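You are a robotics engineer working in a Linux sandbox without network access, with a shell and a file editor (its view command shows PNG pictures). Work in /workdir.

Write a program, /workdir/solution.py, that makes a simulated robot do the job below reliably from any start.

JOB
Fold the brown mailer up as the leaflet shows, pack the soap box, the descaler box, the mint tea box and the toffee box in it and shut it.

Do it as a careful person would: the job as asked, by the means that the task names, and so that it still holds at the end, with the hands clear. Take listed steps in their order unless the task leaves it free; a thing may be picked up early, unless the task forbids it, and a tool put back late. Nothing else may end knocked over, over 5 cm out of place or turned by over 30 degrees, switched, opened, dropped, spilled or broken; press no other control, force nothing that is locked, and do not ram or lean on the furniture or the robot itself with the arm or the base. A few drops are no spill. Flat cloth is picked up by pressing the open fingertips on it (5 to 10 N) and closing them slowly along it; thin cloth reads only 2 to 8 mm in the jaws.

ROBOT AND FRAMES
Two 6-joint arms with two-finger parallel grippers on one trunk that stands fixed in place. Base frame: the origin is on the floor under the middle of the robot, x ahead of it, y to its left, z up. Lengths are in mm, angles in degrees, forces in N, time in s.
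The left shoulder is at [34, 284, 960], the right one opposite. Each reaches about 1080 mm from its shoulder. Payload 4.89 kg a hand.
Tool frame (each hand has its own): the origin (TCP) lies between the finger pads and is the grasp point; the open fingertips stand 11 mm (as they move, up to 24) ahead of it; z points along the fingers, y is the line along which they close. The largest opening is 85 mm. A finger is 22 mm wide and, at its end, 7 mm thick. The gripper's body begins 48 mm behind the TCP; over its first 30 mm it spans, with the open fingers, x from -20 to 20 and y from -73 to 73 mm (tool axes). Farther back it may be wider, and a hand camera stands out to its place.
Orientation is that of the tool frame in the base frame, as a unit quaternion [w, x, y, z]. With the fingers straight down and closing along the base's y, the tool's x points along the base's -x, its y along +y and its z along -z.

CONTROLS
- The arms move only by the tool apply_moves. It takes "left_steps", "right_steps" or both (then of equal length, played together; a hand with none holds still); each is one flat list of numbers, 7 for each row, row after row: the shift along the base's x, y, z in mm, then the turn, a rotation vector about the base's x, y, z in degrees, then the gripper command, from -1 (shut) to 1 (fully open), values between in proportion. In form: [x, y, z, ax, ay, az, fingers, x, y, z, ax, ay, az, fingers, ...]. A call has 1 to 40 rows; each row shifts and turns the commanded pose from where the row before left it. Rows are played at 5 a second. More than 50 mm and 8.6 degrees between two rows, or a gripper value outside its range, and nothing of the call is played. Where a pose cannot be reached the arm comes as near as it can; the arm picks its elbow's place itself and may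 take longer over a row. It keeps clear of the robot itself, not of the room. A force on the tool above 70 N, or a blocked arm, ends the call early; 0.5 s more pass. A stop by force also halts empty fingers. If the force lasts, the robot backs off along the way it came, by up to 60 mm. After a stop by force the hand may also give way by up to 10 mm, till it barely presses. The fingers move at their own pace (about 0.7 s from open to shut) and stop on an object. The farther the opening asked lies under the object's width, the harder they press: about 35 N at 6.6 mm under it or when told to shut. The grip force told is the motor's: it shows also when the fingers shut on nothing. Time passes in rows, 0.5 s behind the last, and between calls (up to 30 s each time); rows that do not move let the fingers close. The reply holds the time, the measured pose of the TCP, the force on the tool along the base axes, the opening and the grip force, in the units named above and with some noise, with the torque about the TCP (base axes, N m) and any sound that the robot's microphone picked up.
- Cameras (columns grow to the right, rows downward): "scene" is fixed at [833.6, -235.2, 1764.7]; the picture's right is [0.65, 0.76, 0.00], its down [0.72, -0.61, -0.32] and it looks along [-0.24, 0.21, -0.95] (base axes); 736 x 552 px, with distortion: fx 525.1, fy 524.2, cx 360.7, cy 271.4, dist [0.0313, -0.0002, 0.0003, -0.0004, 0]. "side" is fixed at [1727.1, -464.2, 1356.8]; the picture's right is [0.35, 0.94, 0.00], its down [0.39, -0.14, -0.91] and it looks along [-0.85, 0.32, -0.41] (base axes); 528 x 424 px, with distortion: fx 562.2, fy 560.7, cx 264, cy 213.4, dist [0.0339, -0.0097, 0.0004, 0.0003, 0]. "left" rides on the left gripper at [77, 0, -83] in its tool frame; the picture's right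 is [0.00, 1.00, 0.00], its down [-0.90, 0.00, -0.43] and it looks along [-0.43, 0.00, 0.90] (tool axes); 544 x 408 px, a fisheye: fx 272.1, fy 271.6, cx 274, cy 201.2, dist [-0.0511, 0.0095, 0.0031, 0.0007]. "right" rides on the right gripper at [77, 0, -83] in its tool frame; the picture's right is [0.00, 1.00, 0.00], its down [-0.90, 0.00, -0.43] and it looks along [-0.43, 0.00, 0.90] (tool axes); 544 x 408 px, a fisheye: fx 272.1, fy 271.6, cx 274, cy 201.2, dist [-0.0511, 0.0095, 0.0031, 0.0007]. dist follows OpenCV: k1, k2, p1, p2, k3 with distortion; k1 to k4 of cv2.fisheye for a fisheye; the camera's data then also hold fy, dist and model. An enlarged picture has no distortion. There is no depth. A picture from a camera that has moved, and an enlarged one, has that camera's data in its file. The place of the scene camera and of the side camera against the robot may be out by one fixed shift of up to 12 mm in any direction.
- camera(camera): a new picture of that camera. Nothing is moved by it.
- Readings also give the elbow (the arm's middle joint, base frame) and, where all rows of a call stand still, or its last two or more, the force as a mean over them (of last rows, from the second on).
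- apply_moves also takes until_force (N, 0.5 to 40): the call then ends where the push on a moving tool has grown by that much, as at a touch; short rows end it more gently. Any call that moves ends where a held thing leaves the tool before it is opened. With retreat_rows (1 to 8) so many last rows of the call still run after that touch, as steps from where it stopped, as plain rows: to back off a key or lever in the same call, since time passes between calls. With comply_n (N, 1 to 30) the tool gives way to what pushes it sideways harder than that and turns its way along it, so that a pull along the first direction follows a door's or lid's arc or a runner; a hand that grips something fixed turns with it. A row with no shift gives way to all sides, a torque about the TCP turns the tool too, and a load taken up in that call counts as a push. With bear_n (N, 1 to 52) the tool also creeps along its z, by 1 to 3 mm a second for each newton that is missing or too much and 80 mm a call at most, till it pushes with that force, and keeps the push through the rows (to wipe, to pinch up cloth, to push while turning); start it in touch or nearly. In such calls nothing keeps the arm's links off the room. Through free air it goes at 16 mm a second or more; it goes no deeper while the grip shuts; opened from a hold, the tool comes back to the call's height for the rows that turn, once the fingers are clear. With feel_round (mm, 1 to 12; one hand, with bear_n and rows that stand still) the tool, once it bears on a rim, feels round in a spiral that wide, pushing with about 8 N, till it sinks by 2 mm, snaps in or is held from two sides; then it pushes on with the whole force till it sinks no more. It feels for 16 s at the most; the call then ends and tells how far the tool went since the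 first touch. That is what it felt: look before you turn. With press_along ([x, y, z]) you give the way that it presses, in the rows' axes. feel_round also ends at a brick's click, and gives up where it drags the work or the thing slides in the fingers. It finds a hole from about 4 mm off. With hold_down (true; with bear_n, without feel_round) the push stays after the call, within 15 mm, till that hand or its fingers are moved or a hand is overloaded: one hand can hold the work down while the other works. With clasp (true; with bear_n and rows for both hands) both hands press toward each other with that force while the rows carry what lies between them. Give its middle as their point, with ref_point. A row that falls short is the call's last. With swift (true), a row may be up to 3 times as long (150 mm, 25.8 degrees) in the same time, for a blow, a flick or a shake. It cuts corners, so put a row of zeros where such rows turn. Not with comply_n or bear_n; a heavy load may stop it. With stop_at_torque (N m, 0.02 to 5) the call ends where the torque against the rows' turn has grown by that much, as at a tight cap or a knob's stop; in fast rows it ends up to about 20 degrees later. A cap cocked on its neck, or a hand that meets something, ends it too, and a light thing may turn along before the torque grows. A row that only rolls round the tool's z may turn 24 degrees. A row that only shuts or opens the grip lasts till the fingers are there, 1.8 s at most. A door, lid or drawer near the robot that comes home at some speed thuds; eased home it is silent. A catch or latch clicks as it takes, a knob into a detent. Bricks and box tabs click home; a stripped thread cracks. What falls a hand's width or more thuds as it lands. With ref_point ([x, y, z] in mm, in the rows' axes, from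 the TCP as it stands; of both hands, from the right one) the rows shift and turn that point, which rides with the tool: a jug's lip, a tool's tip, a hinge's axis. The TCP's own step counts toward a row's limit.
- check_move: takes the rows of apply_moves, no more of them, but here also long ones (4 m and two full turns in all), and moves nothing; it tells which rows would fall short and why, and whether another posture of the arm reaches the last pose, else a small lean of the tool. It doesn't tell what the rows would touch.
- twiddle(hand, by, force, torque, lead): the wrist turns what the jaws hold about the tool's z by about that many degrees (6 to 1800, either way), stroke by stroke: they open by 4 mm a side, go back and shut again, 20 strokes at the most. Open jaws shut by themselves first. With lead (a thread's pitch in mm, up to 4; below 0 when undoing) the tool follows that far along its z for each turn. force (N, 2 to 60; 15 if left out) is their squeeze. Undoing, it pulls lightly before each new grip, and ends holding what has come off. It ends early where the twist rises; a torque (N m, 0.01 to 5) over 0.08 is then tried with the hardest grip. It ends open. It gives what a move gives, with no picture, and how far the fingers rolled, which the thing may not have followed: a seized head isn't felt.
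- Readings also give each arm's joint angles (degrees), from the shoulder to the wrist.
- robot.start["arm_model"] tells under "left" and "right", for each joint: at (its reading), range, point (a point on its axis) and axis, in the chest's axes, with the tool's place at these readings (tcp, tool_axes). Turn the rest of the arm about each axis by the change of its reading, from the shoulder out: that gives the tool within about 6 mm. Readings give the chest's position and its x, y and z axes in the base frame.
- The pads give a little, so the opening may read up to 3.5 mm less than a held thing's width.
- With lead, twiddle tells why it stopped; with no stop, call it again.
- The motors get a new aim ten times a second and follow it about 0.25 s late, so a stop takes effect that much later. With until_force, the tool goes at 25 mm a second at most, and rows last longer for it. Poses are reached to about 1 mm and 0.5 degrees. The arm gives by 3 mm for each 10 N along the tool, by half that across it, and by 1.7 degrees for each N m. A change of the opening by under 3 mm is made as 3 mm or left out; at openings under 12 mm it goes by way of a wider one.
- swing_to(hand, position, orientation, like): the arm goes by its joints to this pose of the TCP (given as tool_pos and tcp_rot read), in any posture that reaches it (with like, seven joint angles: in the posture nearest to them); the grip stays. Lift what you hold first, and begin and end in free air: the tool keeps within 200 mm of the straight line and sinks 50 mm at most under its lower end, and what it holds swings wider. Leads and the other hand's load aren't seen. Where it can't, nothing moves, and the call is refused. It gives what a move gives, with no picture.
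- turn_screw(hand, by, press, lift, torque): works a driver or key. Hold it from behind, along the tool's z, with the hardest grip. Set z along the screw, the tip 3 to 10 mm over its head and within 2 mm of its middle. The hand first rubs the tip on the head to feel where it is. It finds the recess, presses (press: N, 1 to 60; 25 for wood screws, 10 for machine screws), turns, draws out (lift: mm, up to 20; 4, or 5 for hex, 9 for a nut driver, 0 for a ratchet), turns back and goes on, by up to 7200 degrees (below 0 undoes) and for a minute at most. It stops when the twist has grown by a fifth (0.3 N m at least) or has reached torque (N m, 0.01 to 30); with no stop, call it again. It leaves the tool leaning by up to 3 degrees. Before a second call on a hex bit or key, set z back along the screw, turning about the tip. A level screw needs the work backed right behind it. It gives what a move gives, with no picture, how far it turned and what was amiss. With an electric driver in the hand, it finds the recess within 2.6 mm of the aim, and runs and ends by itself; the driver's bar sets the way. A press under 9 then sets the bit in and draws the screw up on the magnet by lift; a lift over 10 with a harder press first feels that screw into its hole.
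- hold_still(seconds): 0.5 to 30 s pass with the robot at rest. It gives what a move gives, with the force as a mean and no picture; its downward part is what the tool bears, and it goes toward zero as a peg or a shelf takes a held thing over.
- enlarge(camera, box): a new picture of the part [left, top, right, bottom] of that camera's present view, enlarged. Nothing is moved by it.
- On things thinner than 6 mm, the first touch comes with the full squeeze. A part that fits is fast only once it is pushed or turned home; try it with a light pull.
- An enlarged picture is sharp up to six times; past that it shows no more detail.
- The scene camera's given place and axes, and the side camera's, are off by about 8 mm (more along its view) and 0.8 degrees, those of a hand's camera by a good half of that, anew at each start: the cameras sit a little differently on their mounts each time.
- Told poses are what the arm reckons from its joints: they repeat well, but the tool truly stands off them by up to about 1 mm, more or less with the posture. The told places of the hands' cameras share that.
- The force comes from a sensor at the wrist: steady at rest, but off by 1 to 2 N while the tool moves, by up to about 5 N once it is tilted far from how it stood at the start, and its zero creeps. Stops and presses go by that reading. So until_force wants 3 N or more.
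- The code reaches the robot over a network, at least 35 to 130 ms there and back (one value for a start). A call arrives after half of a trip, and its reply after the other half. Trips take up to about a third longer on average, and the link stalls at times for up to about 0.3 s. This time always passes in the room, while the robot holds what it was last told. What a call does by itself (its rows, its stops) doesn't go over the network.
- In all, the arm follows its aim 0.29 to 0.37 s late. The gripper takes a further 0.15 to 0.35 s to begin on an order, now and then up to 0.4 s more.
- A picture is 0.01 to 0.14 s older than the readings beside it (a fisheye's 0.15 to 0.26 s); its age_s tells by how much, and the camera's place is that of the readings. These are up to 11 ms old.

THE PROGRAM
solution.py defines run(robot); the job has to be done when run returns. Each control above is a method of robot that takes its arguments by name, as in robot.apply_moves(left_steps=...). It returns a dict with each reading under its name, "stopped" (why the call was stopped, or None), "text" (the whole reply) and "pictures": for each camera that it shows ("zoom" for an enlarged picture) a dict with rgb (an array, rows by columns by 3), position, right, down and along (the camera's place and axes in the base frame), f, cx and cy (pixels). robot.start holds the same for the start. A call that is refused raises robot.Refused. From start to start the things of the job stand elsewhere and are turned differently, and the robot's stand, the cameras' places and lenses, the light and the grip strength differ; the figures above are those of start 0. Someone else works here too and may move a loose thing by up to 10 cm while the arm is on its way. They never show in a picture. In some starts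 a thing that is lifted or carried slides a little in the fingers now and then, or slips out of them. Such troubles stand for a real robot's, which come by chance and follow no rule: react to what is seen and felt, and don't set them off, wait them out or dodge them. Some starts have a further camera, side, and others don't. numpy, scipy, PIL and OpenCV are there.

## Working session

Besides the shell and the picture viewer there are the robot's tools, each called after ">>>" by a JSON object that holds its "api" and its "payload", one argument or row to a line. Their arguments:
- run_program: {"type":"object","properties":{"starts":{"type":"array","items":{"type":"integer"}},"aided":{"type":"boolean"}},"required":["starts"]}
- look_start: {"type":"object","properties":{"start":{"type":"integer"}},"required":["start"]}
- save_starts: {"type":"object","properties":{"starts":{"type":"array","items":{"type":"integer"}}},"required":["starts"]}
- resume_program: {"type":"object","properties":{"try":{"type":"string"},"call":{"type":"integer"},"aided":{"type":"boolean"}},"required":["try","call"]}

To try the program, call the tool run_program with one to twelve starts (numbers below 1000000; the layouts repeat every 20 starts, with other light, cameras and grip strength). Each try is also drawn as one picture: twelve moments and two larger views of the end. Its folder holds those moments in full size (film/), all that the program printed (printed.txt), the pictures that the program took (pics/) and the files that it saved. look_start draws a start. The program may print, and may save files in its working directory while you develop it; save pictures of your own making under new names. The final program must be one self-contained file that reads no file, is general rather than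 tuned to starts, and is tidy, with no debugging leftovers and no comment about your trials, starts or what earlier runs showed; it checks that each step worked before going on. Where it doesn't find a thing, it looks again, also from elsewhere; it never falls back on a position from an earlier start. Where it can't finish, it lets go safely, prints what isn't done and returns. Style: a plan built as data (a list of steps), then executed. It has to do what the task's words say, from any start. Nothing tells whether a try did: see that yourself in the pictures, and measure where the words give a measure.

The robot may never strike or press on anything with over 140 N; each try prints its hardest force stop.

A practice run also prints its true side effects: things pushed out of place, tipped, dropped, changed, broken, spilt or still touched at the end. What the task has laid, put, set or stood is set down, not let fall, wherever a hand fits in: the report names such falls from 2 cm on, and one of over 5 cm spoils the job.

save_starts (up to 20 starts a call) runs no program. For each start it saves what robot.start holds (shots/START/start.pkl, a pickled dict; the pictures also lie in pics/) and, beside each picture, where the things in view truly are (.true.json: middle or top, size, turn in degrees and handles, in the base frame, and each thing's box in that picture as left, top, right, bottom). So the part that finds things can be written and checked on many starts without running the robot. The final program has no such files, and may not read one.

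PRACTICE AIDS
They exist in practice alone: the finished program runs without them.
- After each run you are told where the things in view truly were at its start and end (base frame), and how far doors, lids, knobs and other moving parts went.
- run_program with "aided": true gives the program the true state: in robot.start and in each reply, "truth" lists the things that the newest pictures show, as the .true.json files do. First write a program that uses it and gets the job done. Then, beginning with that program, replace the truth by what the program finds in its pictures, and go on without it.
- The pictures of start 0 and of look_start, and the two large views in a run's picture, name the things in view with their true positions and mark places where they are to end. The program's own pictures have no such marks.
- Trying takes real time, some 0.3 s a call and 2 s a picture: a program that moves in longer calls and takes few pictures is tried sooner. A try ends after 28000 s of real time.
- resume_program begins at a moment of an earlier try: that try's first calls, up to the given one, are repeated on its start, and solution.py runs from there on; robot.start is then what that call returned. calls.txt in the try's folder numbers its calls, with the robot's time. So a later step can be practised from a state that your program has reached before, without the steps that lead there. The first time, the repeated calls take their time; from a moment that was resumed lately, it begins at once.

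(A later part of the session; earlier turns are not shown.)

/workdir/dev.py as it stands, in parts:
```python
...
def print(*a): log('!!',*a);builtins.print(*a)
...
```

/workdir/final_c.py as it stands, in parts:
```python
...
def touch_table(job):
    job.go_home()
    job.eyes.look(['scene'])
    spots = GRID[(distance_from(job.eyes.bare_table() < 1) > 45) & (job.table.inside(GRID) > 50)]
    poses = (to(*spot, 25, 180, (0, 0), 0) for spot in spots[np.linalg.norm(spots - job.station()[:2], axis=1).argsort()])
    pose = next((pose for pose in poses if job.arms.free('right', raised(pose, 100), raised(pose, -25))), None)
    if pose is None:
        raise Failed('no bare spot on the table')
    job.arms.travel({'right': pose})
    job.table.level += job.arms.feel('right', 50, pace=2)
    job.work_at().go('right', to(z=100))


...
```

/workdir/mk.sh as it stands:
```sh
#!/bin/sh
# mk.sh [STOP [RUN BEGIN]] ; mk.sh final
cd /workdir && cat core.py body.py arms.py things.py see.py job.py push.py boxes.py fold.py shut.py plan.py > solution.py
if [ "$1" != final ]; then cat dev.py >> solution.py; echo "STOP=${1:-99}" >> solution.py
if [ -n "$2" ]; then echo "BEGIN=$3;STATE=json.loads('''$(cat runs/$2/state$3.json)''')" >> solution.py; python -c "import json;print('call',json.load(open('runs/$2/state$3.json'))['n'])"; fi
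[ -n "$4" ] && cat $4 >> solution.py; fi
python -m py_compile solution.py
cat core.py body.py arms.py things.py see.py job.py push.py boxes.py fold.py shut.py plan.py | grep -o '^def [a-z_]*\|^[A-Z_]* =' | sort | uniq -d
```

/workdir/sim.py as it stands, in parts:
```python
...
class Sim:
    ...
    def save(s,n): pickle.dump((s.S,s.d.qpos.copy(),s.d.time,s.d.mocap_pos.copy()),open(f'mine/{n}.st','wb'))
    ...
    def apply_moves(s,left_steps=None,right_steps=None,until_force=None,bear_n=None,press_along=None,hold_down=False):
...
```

```bash
cd /workdir && cat boxes.py; for d in runs/06[0-2]_*; do grep -h -m1 "feel r" $d/log.txt 2>/dev/null; done | awk '{printf "%s ", $4}'; ls runs/068_start215/pics | grep png | sed -n 14,60p | tr '\n' ' '
```

```text
# ---------------------------------------------------------------- handling the four boxes

# Where each box goes in the mailer. The lid's wings and tuck flap need the room along the side and front walls.
BERTHS = {'soap box': (-40, 27), 'descaler box': (39, 27), 'mint tea box': (-39.5, -23), 'toffee box': (38.5, -22)}
TIPPED = 10     # a box is set in tipped by this much, which keeps the knuckles off the side wall
HOVER, LOW, HIGH = 90, 35, 80   # the hand looks from the first height and carries at the second, or over walls


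def grasps():
    """Ways to take a box, the plainest first: the hand, its pose in the box's frame, the side of the box that the jaws
    span, and how far they are askew (they turn the box square as they shut). A leaning hand reaches farther."""
    holds = (1, 0), (1, -12), (1, 12), (0, 0), (1, -25), (1, 25)
    for cant, hand, lean, (side, skew), way in product((0, -12, 12), HANDS[::-1], range(0, 61, 5), holds, (90, 270)):
        if side or not cant:
            height = 8 + 8 * sin(lean) + abs(cant) / 3
            grasp = to(min(lean, 15) * side, 0, height, 180 * (lean > 35), (lean, 0), 85 - 15 * side)
            yield hand, Frame(yaw=way - 90 * side).pose_out(swung(grasp, grasp[:3], [cant, 0, 0])), side, skew


FETCHING = list(grasps())
PACKING = [('right', to(0, -5 * s, 10, 180 + 90 * s, (0, -12 * s), 85), 0, 0) for s in (1, -1)]


def placed(job, hand, place, grasp, skew=0):
    """The hand's pose for a grasp of a box at this place."""
    askew = np.r_[grasp[:3], Frame(yaw=skew).pose_out(grasp)[3:]]
    return job.arms.bodies[hand].unwound(Frame([*place[:2], 0], place[2]).pose_out(askew))


def hand_clear(job, hand, box, pose):
    """Whether the hand keeps off the other boxes and off all that stands up of the mailer."""
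    spread = tool_axes(pose)[:2, 1] * (pose[6] / 2 + 6)
    for other in job.boxes.values():
        tips = job.table.frame(other.place).into(job.table.points([pose[:2] + spread, pose[:2] - spread]))
        if other is not box and (np.abs(tips[:, :2]) < other.size()[:2] / 2 + 13).all(1).any():
            return False
    edges = np.vstack([balls(*ends, 0, 12) for solid in job.mailer.solids(job.mailer.state, job.table)
                       for ends in zip(solid, np.roll(solid, 1, 0))])
    standing = edges[edges[:, 2] > job.table.level + 10]
    return not len(standing) or gap_between(job.arms.bodies[hand].shape(job.arms.frame.pose_out(pose))[1], standing) > 0


def choose_grasp(job, box, choices):
    """The first of these grasps that can be made, if possible unlike those that have failed; or None."""
    arms, repeat = job.work_at(), None
    for hand, grasp, side, skew in choices:
        pose = placed(job, hand, box.place, grasp, skew)
        if arms.free(hand, backed(pose, HOVER), pose, raised(pose, LOW)) and hand_clear(job, hand, box, pose):
            choice = hand, pose, grasp, box.size()[side]
            if box.untried(pose):
                return choice
            repeat = repeat or choice
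    return repeat


def laden(job, hand):
    return hand == job.carrier and job.arms.opening(hand) > 10 and job.arms.reading[hand + '_gripper_force'] > 4


def check_hold(job, box, span):
    if not (laden(job, job.carrier) and span - 6 < job.arms.opening(job.carrier) < span + 4):
        box.lost = True
        raise Failed('the %s is not in the jaws' % box.name)


def in_mailer_frame(job, box):
    return job.table.frame(job.mailer.place).into(box.solids(box.state, job.table)[0])


def approach(job, box, choices):
    """Brings a hand close to a box by stages. It looks at each stage, and begins anew if the box lies elsewhere."""
    arms, aimed, gap = job.work_at(), {}, HOVER
    for _ in range(8):
        choice = choose_grasp(job, box, choices)
        if not choice:
            raise Failed('the %s is out of reach' % box.name)
        hand, pose, _, _ = choice
        if hand not in aimed or np.abs(aimed[hand] - pose).max() > 14:
            job.go_home(*set(HANDS) - {hand})
            gap = HOVER
            arms.travel({hand: backed(pose, gap)})
        elif gap == HOVER:
            gap = LOW
            arms.go(hand, backed(pose, gap), pace=20)
        else:
            return choice
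        job.errand = box, pose
        job.find(box, [hand])
        aimed = {hand: pose}
    raise Failed('the %s does not stay put' % box.name)


def pick_up(job, box, choices):
    """Takes a box. Gives the hand's pose in the box's frame and the width held."""
    arms, (hand, pose, grasp, span) = job.arms, approach(job, box, choices)
    if not arms.go(hand, pose, pace=5, until_force=8):
        box.lost = True
        raise Failed('the fingers do not get past the %s' % box.name)
    arms.jaws(hand, span - 8)
    job.carrier, job.source = hand, arms.pose(hand)
    check_hold(job, box, span)
    by_walls = job.locked and in_mailer_frame(job, box)[:, 1].max() > -65
    arms.shift(hand, z=HIGH if by_walls else LOW, pace=15)
    check_hold(job, box, span)
    return backed(grasp, finger_reach(grasp[6]) - finger_reach(span - 8), span - 8), span


def set_down(job, box, span, depth, opening):
    check_hold(job, box, span)
    job.arms.feel(job.carrier, depth, 5, 2)
    job.arms.jaws(job.carrier, opening)
    hand, job.carrier, job.errand = job.carrier, None, None
    job.arms.go(hand, backed(job.arms.pose(hand), 30), pace=8)
    job.arms.go(hand, backed(job.arms.pose(hand), HOVER - 30))


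def parking_room(job, box):
    """For each cell, how far a box there stays clear of the edges and the other things, and of all that folding sweeps."""
    places = [job.mailer.place]
    if not job.locked and misfit(job, places[0]) > 1:
        for push in plan_pushes(job, ()):
            places += [pushed(places[-1], push, part) for part in (0.25, 0.5, 0.75, 1)]
    places += list(np.linspace((*places[-1][:2], wrap(places[-1][2])), job.station(), 6))
    swept = [solid for place in places for solid in job.mailer.solids(dict(zip(LOOSE, place)), job.table)]
    swept += [job.table.frame(job.station()).out(prism(rectangle(-290, 0, -110, 290), 0, 0))]
    gaps = [job.table.inside(GRID) - 42, leaflet_gap(job, GRID @ (1, 1j)) - 90]
    gaps += [np.linalg.norm(GRID - other.place[:2], axis=2) - 100 for other in job.boxes.values() if other is not box]
    return np.min(gaps, 0), distance_from(footprint(swept)) - 50


def past_leaflet(job, start, end):
    """The way between two poses, bowed out so that a box in the hand stays clear of the leaflet."""
    way = np.linspace(start, end, int(np.linalg.norm(end[:2] - start[:2]) / 55) + 2)
    for pose in way[1:-1]:
        while leaflet_gap(job, complex(*pose[:2])) < 60:
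            pose[1] -= 5
    return way


def choose_spot(job, grasp, merit):
    """The place of most merit to which the hand can carry its box and from which the right hand can pack it."""
    arms, lifted = job.arms, job.arms.pose(job.carrier)
    spots = GRID[::5, ::5].reshape(-1, 2)[np.argsort(-merit[::5, ::5], axis=None)]
    for spot in spots[np.unique(np.int32(np.geomspace(1, 1000, 900))) - 1]:
        for swing in sorted(range(-150, 181, 30), key=abs):
            place = (*spot, lifted[3] - grasp[3] + swing)
            pose = placed(job, job.carrier, place, grasp)
            if handy(job, place):
                if arms.free(job.carrier, backed(pose, HOVER), pose, *past_leaflet(job, raised(pose, LOW), lifted)):
                    return place
    raise Failed('no room to put the box')


def park(job, name):
    """Puts a box out of the mailer's way, where the right hand can take it upright; by stages if need be."""
    box, arms = job.boxes[name], job.work_at()
    for stage in range(3):
        free, unswept = parking_room(job, box)
        unswept = np.minimum(unswept, STATION_X - 120 - GRID[..., 0])
        distance = np.linalg.norm(GRID - box.place[:2], axis=2)
        if np.minimum(free + 10, unswept).flat[distance.argmin()] > -15 * stage:
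            if handy(job, box.place, 4) and choose_grasp(job, box, PACKING):
                return
        grasp, span = pick_up(job, box, FETCHING)
        hand, lifted = job.carrier, arms.pose(job.carrier)
        merit = 5 * np.minimum(free, 0) + np.minimum(free, 15) + np.minimum(unswept, 25) - distance / 15
        place = choose_spot(job, grasp, merit)
        pose = placed(job, hand, place, grasp)
        arms.go(hand, *past_leaflet(job, lifted, raised(pose, lifted[2] - pose[2]))[1:], raised(pose, 12), pace=30)
        set_down(job, box, span, 20, min(span + 24, 85))
        box.place = place
        job.find(box, [hand])


def handy(job, place, margin=12):
    """Whether the right hand could take a box for packing there, and that much nearer to the robot."""
    poses = [placed(job, 'right', np.subtract(place, (margin, 0, 0)), grasp) for _, grasp, _, _ in PACKING]
    twist = np.array([0, 0, 0, margin, 0, 0, 0])
    return any(job.arms.free('right', backed(pose, HOVER), pose - twist, pose + twist) for pose in poses)


def stowed(job, box):
    return (np.abs(in_mailer_frame(job, box)[:, :2]) < (92, 60)).all()


def slide_in_jaws(job, box, held):
    """How far the right hand's last view shows its box to have slid sideways from the frame `held`."""
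    guess = dict(zip(('x', 'y', 'z', 'yaw'), (*held.origin - (0, 0, job.table.level), held.yaw)))
    state = {**job.eyes.mounts, **box.state, **guess}
    values, matched, _ = fit(box, state, [job.eyes.views['right']], job.table, {'x': 6, 'y': 6, 'z': 2})
    return held.into([values['x'], values['y'], 0])[1] if matched > 12 else 0


def pack(job, name):
    box, (x, y), length = job.boxes[name], BERTHS[name], BOXES[name][0][0]
    release_front_wall(job)
    if not choose_grasp(job, box, PACKING):
        if stowed(job, box):
            return
        park(job, name)
    grasp, span = pick_up(job, box, PACKING)
    arms, s, yaw = job.work_at(job.mailer.place), np.sign(x), 270 - grasp[3]
    before_wall = Frame([x - 12 * s, -115, arms.pose('right')[2] - grasp[2]], yaw)
    arms.travel({'right': before_wall.pose_out(grasp)}, 0)
    held = Frame(arms.frame.out(before_wall.origin), arms.frame.yaw + yaw)
    job.locate(['scene', 'right'])
    check_hold(job, box, span)
    grasp[1] -= slide_in_jaws(job, box, held)
    level = Frame([x, y, 2 * HALF], yaw).pose_out(grasp)
    pose = swung(level, np.array([x - s * length / 2, y, 2 * HALF]), [0, -s * TIPPED, 0])
    inner = pose - (12 * s, 0, 0, 0, 0, 0, 0)
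    arms.go('right', to(z=level[2] + HIGH), raised(inner, HIGH), raised(inner, 24), raised(pose, 22), pace=20)
    set_down(job, box, span, 28, span + 6)
    box.place = *arms.frame.out([x, y, 0])[:2], arms.frame.yaw
    arms.go('right', OVER_TRAY)
    job.find(box, ['right'])
    if not stowed(job, box):
        raise Failed('the %s does not lie in the mailer' % name)
045_right.png 048_right.png 056_scene.png 060_right.png 063_right.png 076_right.png 083_scene.png 086_right.png 090_right.png 101_right.png 105_right.png 108_zoom.png 109_right.png 116_right.png 121_zoom.png 122_left.png 123_right.png 128_zoom.png 129_left.png 130_right.png 139_zoom.png 140_left.png 141_right.png 145_zoom.png 146_left.png 147_right.png 150_zoom.png 151_left.png 152_right.png 156_zoom.png 157_left.png 158_right.png 162_zoom.png 163_left.png 164_right.png 169_zoom.png 170_left.png 171_right.png 177_zoom.png 178_left.png 179_right.png 186_zoom.png 187_left.png 192_zoom.png 193_left.png 205_zoom.png 206_left.png 
```

```bash
cd /workdir && python3 - <<'E'
from PIL import Image, ImageDraw
d='runs/068_start215/pics/'
fs=['041_scene','045_right','048_right','056_scene','060_right','063_right','076_right','083_scene','086_right','090_right','101_right','105_right']
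M=Image.new('RGB',(4*480,3*360))
for k,f in enumerate(fs):
    i=Image.open(d+f+'.png').convert('RGB').resize((480,360)); ImageDraw.Draw(i).text((4,4),f,fill=(255,255,0)); M.paste(i,(480*(k%4),360*(k//4)))
M.save('m215b.png')
E
for d in runs/05[6-9]_* runs/06[0-6]_*; do grep -h -m1 "feel r" $d/log.txt 2>/dev/null; done | awk '{printf "%s ", $4}'
```

```text
-0.2 -0.7 -0.0 -0.0 -0.1 -0.4 -0.0 -0.6 -0.6 -0.4 0.2 -0.2 -0.1 0.1 -0.0 -0.2 -0.6 -0.0 
```

View /workdir/m215b.png

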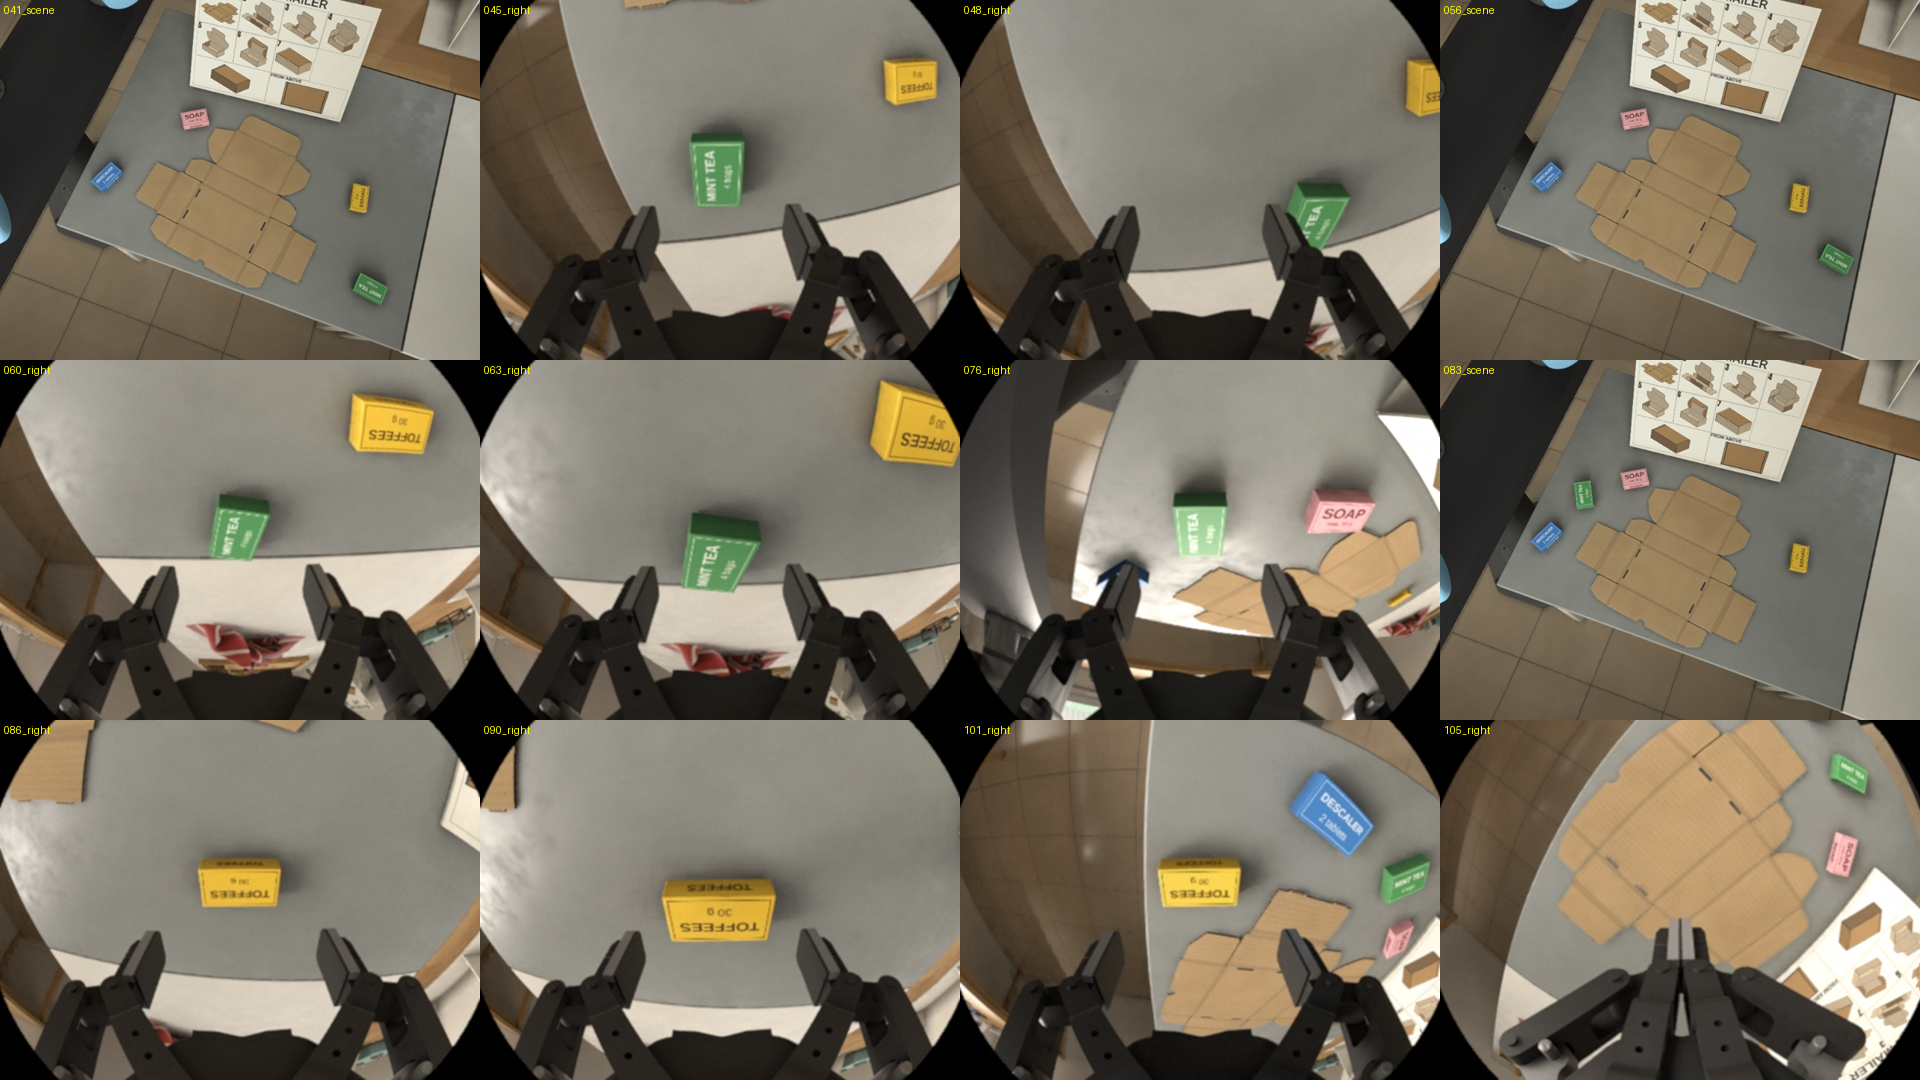

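```bash
cd /workdir && cat > solution.py <<'E'
def run(robot):
    z0 = robot.start['right_tool_pos'][2]
    for pace in (1, 0.8, 1, 0.8, 2):
        r = robot.apply_moves(right_steps=[0, 0, -pace, 0, 0, 0, -1] * min(40, int(50 / pace)), until_force=3)
        print(pace, r['stopped'], r['right_tool_pos'], r['right_force'])
        r = robot.apply_moves(right_steps=[0, 0, z0 - r['right_tool_pos'][2], 0, 0, 0, -1] + [0, 0, 0, 0, 0, 0, -1])
E
```

```text
(no output)
```

>>> {"api": "resume_program", "payload": {
  "try": "068_start215",
  "call": 6
}}

```text
start 215: the program ran to its end; ended at 47 s after 10 calls; force stops 0; side effects: none; picture: runs/071_start215/film.png
truly, at the start (base frame, mm): brown mailer middle [594.0, -102.0, 741.0], turned -8.0 degrees; soap box middle [427.0, 130.0, 749.0], turned 32.0 degrees; brown mailer inside top [595.0, -98.0, 743.0], turned -8.0 degrees; descaler box middle [278.0, -98.0, 748.0], turned 69.0 degrees; mint tea box middle [969.0, -142.0, 749.0], turned 171.0 degrees; toffee box middle [893.0, 64.0, 748.0], turned -83.0 degrees; leaflet middle [577.0, 334.0, 873.0], turned 4.0 degrees; brown mailer front wall middle [582.0, -191.0, 741.0], turned to 0.0 degrees (shut 90.0, open 0.0); brown mailer right front ear middle [702.0, -207.0, 741.0], turned to -0.0 degrees (shut 90.0, open 0.0); brown mailer left front ear middle [462.0, -172.0, 741.0], turned to -0.0 degrees (shut 90.0, open 0.0); brown mailer tuck flap middle [632.0, 157.0, 741.0], turned to -0.0 degrees (shut 90.0, open 0.0); brown mailer lid middle [620.0, 73.0, 741.0], turned to -0.0 degrees (shut 90.0, open 0.0); brown mailer left lid wing middle [511.0, 90.0, 741.0], turned to 0.0 degrees (shut 90.0, open 0.0); brown mailer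 right outer wall middle [722.0, -121.0, 741.0], turned to -0.0 degrees (shut 90.0, open 0.0); brown mailer left outer wall middle [467.0, -84.0, 741.0], turned to -0.0 degrees (shut 90.0, open 0.0); brown mailer right wall top middle [756.0, -126.0, 741.0], turned to 0.0 degrees (shut 90.0, open 0.0)
truly, at the end (base frame, mm): brown mailer middle [594.0, -102.0, 741.0], turned -8.0 degrees; soap box middle [427.0, 130.0, 749.0], turned 32.0 degrees; brown mailer inside top [595.0, -98.0, 743.0], turned -8.0 degrees; descaler box middle [278.0, -98.0, 748.0], turned 69.0 degrees; mint tea box middle [969.0, -142.0, 749.0], turned 171.0 degrees; toffee box middle [893.0, 64.0, 748.0], turned -83.0 degrees; brown mailer left front ear middle [462.0, -172.0, 741.0], turned to -0.0 degrees (shut 90.0, open 0.0); brown mailer left inner wall middle [400.0, -74.0, 741.0], turned to 0.0 degrees (shut 90.0, open 0.0); brown mailer left wall top middle [433.0, -79.0, 741.0], turned to 0.0 degrees (shut 90.0, open 0.0); brown mailer left outer wall middle [467.0, -84.0, 741.0], turned to -0.0 degrees (shut 90.0, open 0.0); brown mailer front wall middle [582.0, -191.0, 741.0], turned to 0.0 degrees (shut 90.0, open 0.0); brown mailer left back ear middle [487.0, 2.0, 741.0], turned to 0.0 degrees (shut 90.0, open 0.0); brown mailer back wall middle [607.0, -14.0, 741.0], turned to -0.0 degrees (shut 90.0, open 0.0); brown mailer right front ear middle [702.0, -207.0, 741.0], turned to -0.0 degrees (shut 90.0, open 0.0); brown mailer left lid wing middle [511.0, 90.0, 741.0], turned to 0.0 degrees (shut 90.0, open 0.0); brown mailer right outer wall middle [722.0, -121.0, 741.0], turned to -0.0 degrees (shut 90.0, open 0.0)
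truly, parts that move: brown mailer front wall turns from 90 (shut) to 0 (open) degrees: 0 at the start, 0 to 0 on the way, 0 at the end; brown mailer right front ear turns from 90 (shut) to 0 (open) degrees: -0 at the start, -0 to -0 on the way, -0 at the end; brown mailer left front ear turns from 90 (shut) to 0 (open) degrees: -0 at the start, -0 to -0 on the way, -0 at the end; brown mailer tuck flap turns from 90 (shut) to 0 (open) degrees: -0 at the start, -0 to -0 on the way, -0 at the end; brown mailer lid turns from 90 (shut) to 0 (open) degrees: -0 at the start, -0 to -0 on the way, -0 at the end; brown mailer left lid wing turns from 90 (shut) to 0 (open) degrees: 0 at the start, 0 to 0 on the way, 0 at the end; brown mailer right outer wall turns from 90 (shut) to 0 (open) degrees: -0 at the start, -0 to -0 on the way, -0 at the end; brown mailer left outer wall turns from 90 (shut) to 0 (open) degrees: -0 at the start, -0 to -0 on the way, -0 at the end
1 stopped in row 28 (right hand): the force on the tool changed by as much as was asked; the commanded pose now lies on the row's line, as far along as the tool got [384.0, -212.6, 763.9] [-0.4, 0.0, 0.0]
0.8 stopped in row 34 (right hand): the force on the tool changed by as much as was asked; the commanded pose now lies on the row's line, as far along as the tool got [384.2, -212.6, 763.9] [0.1, 0.4, 0.1]
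1 stopped in row 27 (right hand): the force on the tool changed by as much as was asked; the commanded pose now lies on the row's line, as far along as the tool got [384.1, -212.9, 763.8] [-0.3, 0.1, 1.0]
0.8 stopped in row 34 (right hand): the force on the tool changed by as much as was asked; the commanded pose now lies on the row's line, as far along as the tool got [384.2, -212.4, 763.7] [-0.4, 0.0, 0.5]
2 stopped in row 15 (right hand): the force on the tool changed by as much as was asked; the commanded pose now lies on the row's line, as far along as the tool got [384.9, -212.7, 763.5] [0.1, 0.2, 0.6]
```

```bash
cd /workdir && cp final_c.py solution.py
```

```text
(no output)
```

```bash
cd /workdir && sed -i "s/job.arms.feel('right', 50, pace=2)/job.arms.feel('right', 50, pace=1)/" job.py && ./mk.sh final && diff final_c.py solution.py; cp solution.py final_d.py; grep -n "open(\|import \|truth" solution.py
```

```text
808c808
<     job.table.level += job.arms.feel('right', 50, pace=2)
---
>     job.table.level += job.arms.feel('right', 50, pace=1)
1:import re
2:from itertools import product
4:import numpy as np
5:import cv2
6:from scipy.spatial.transform import Rotation
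```

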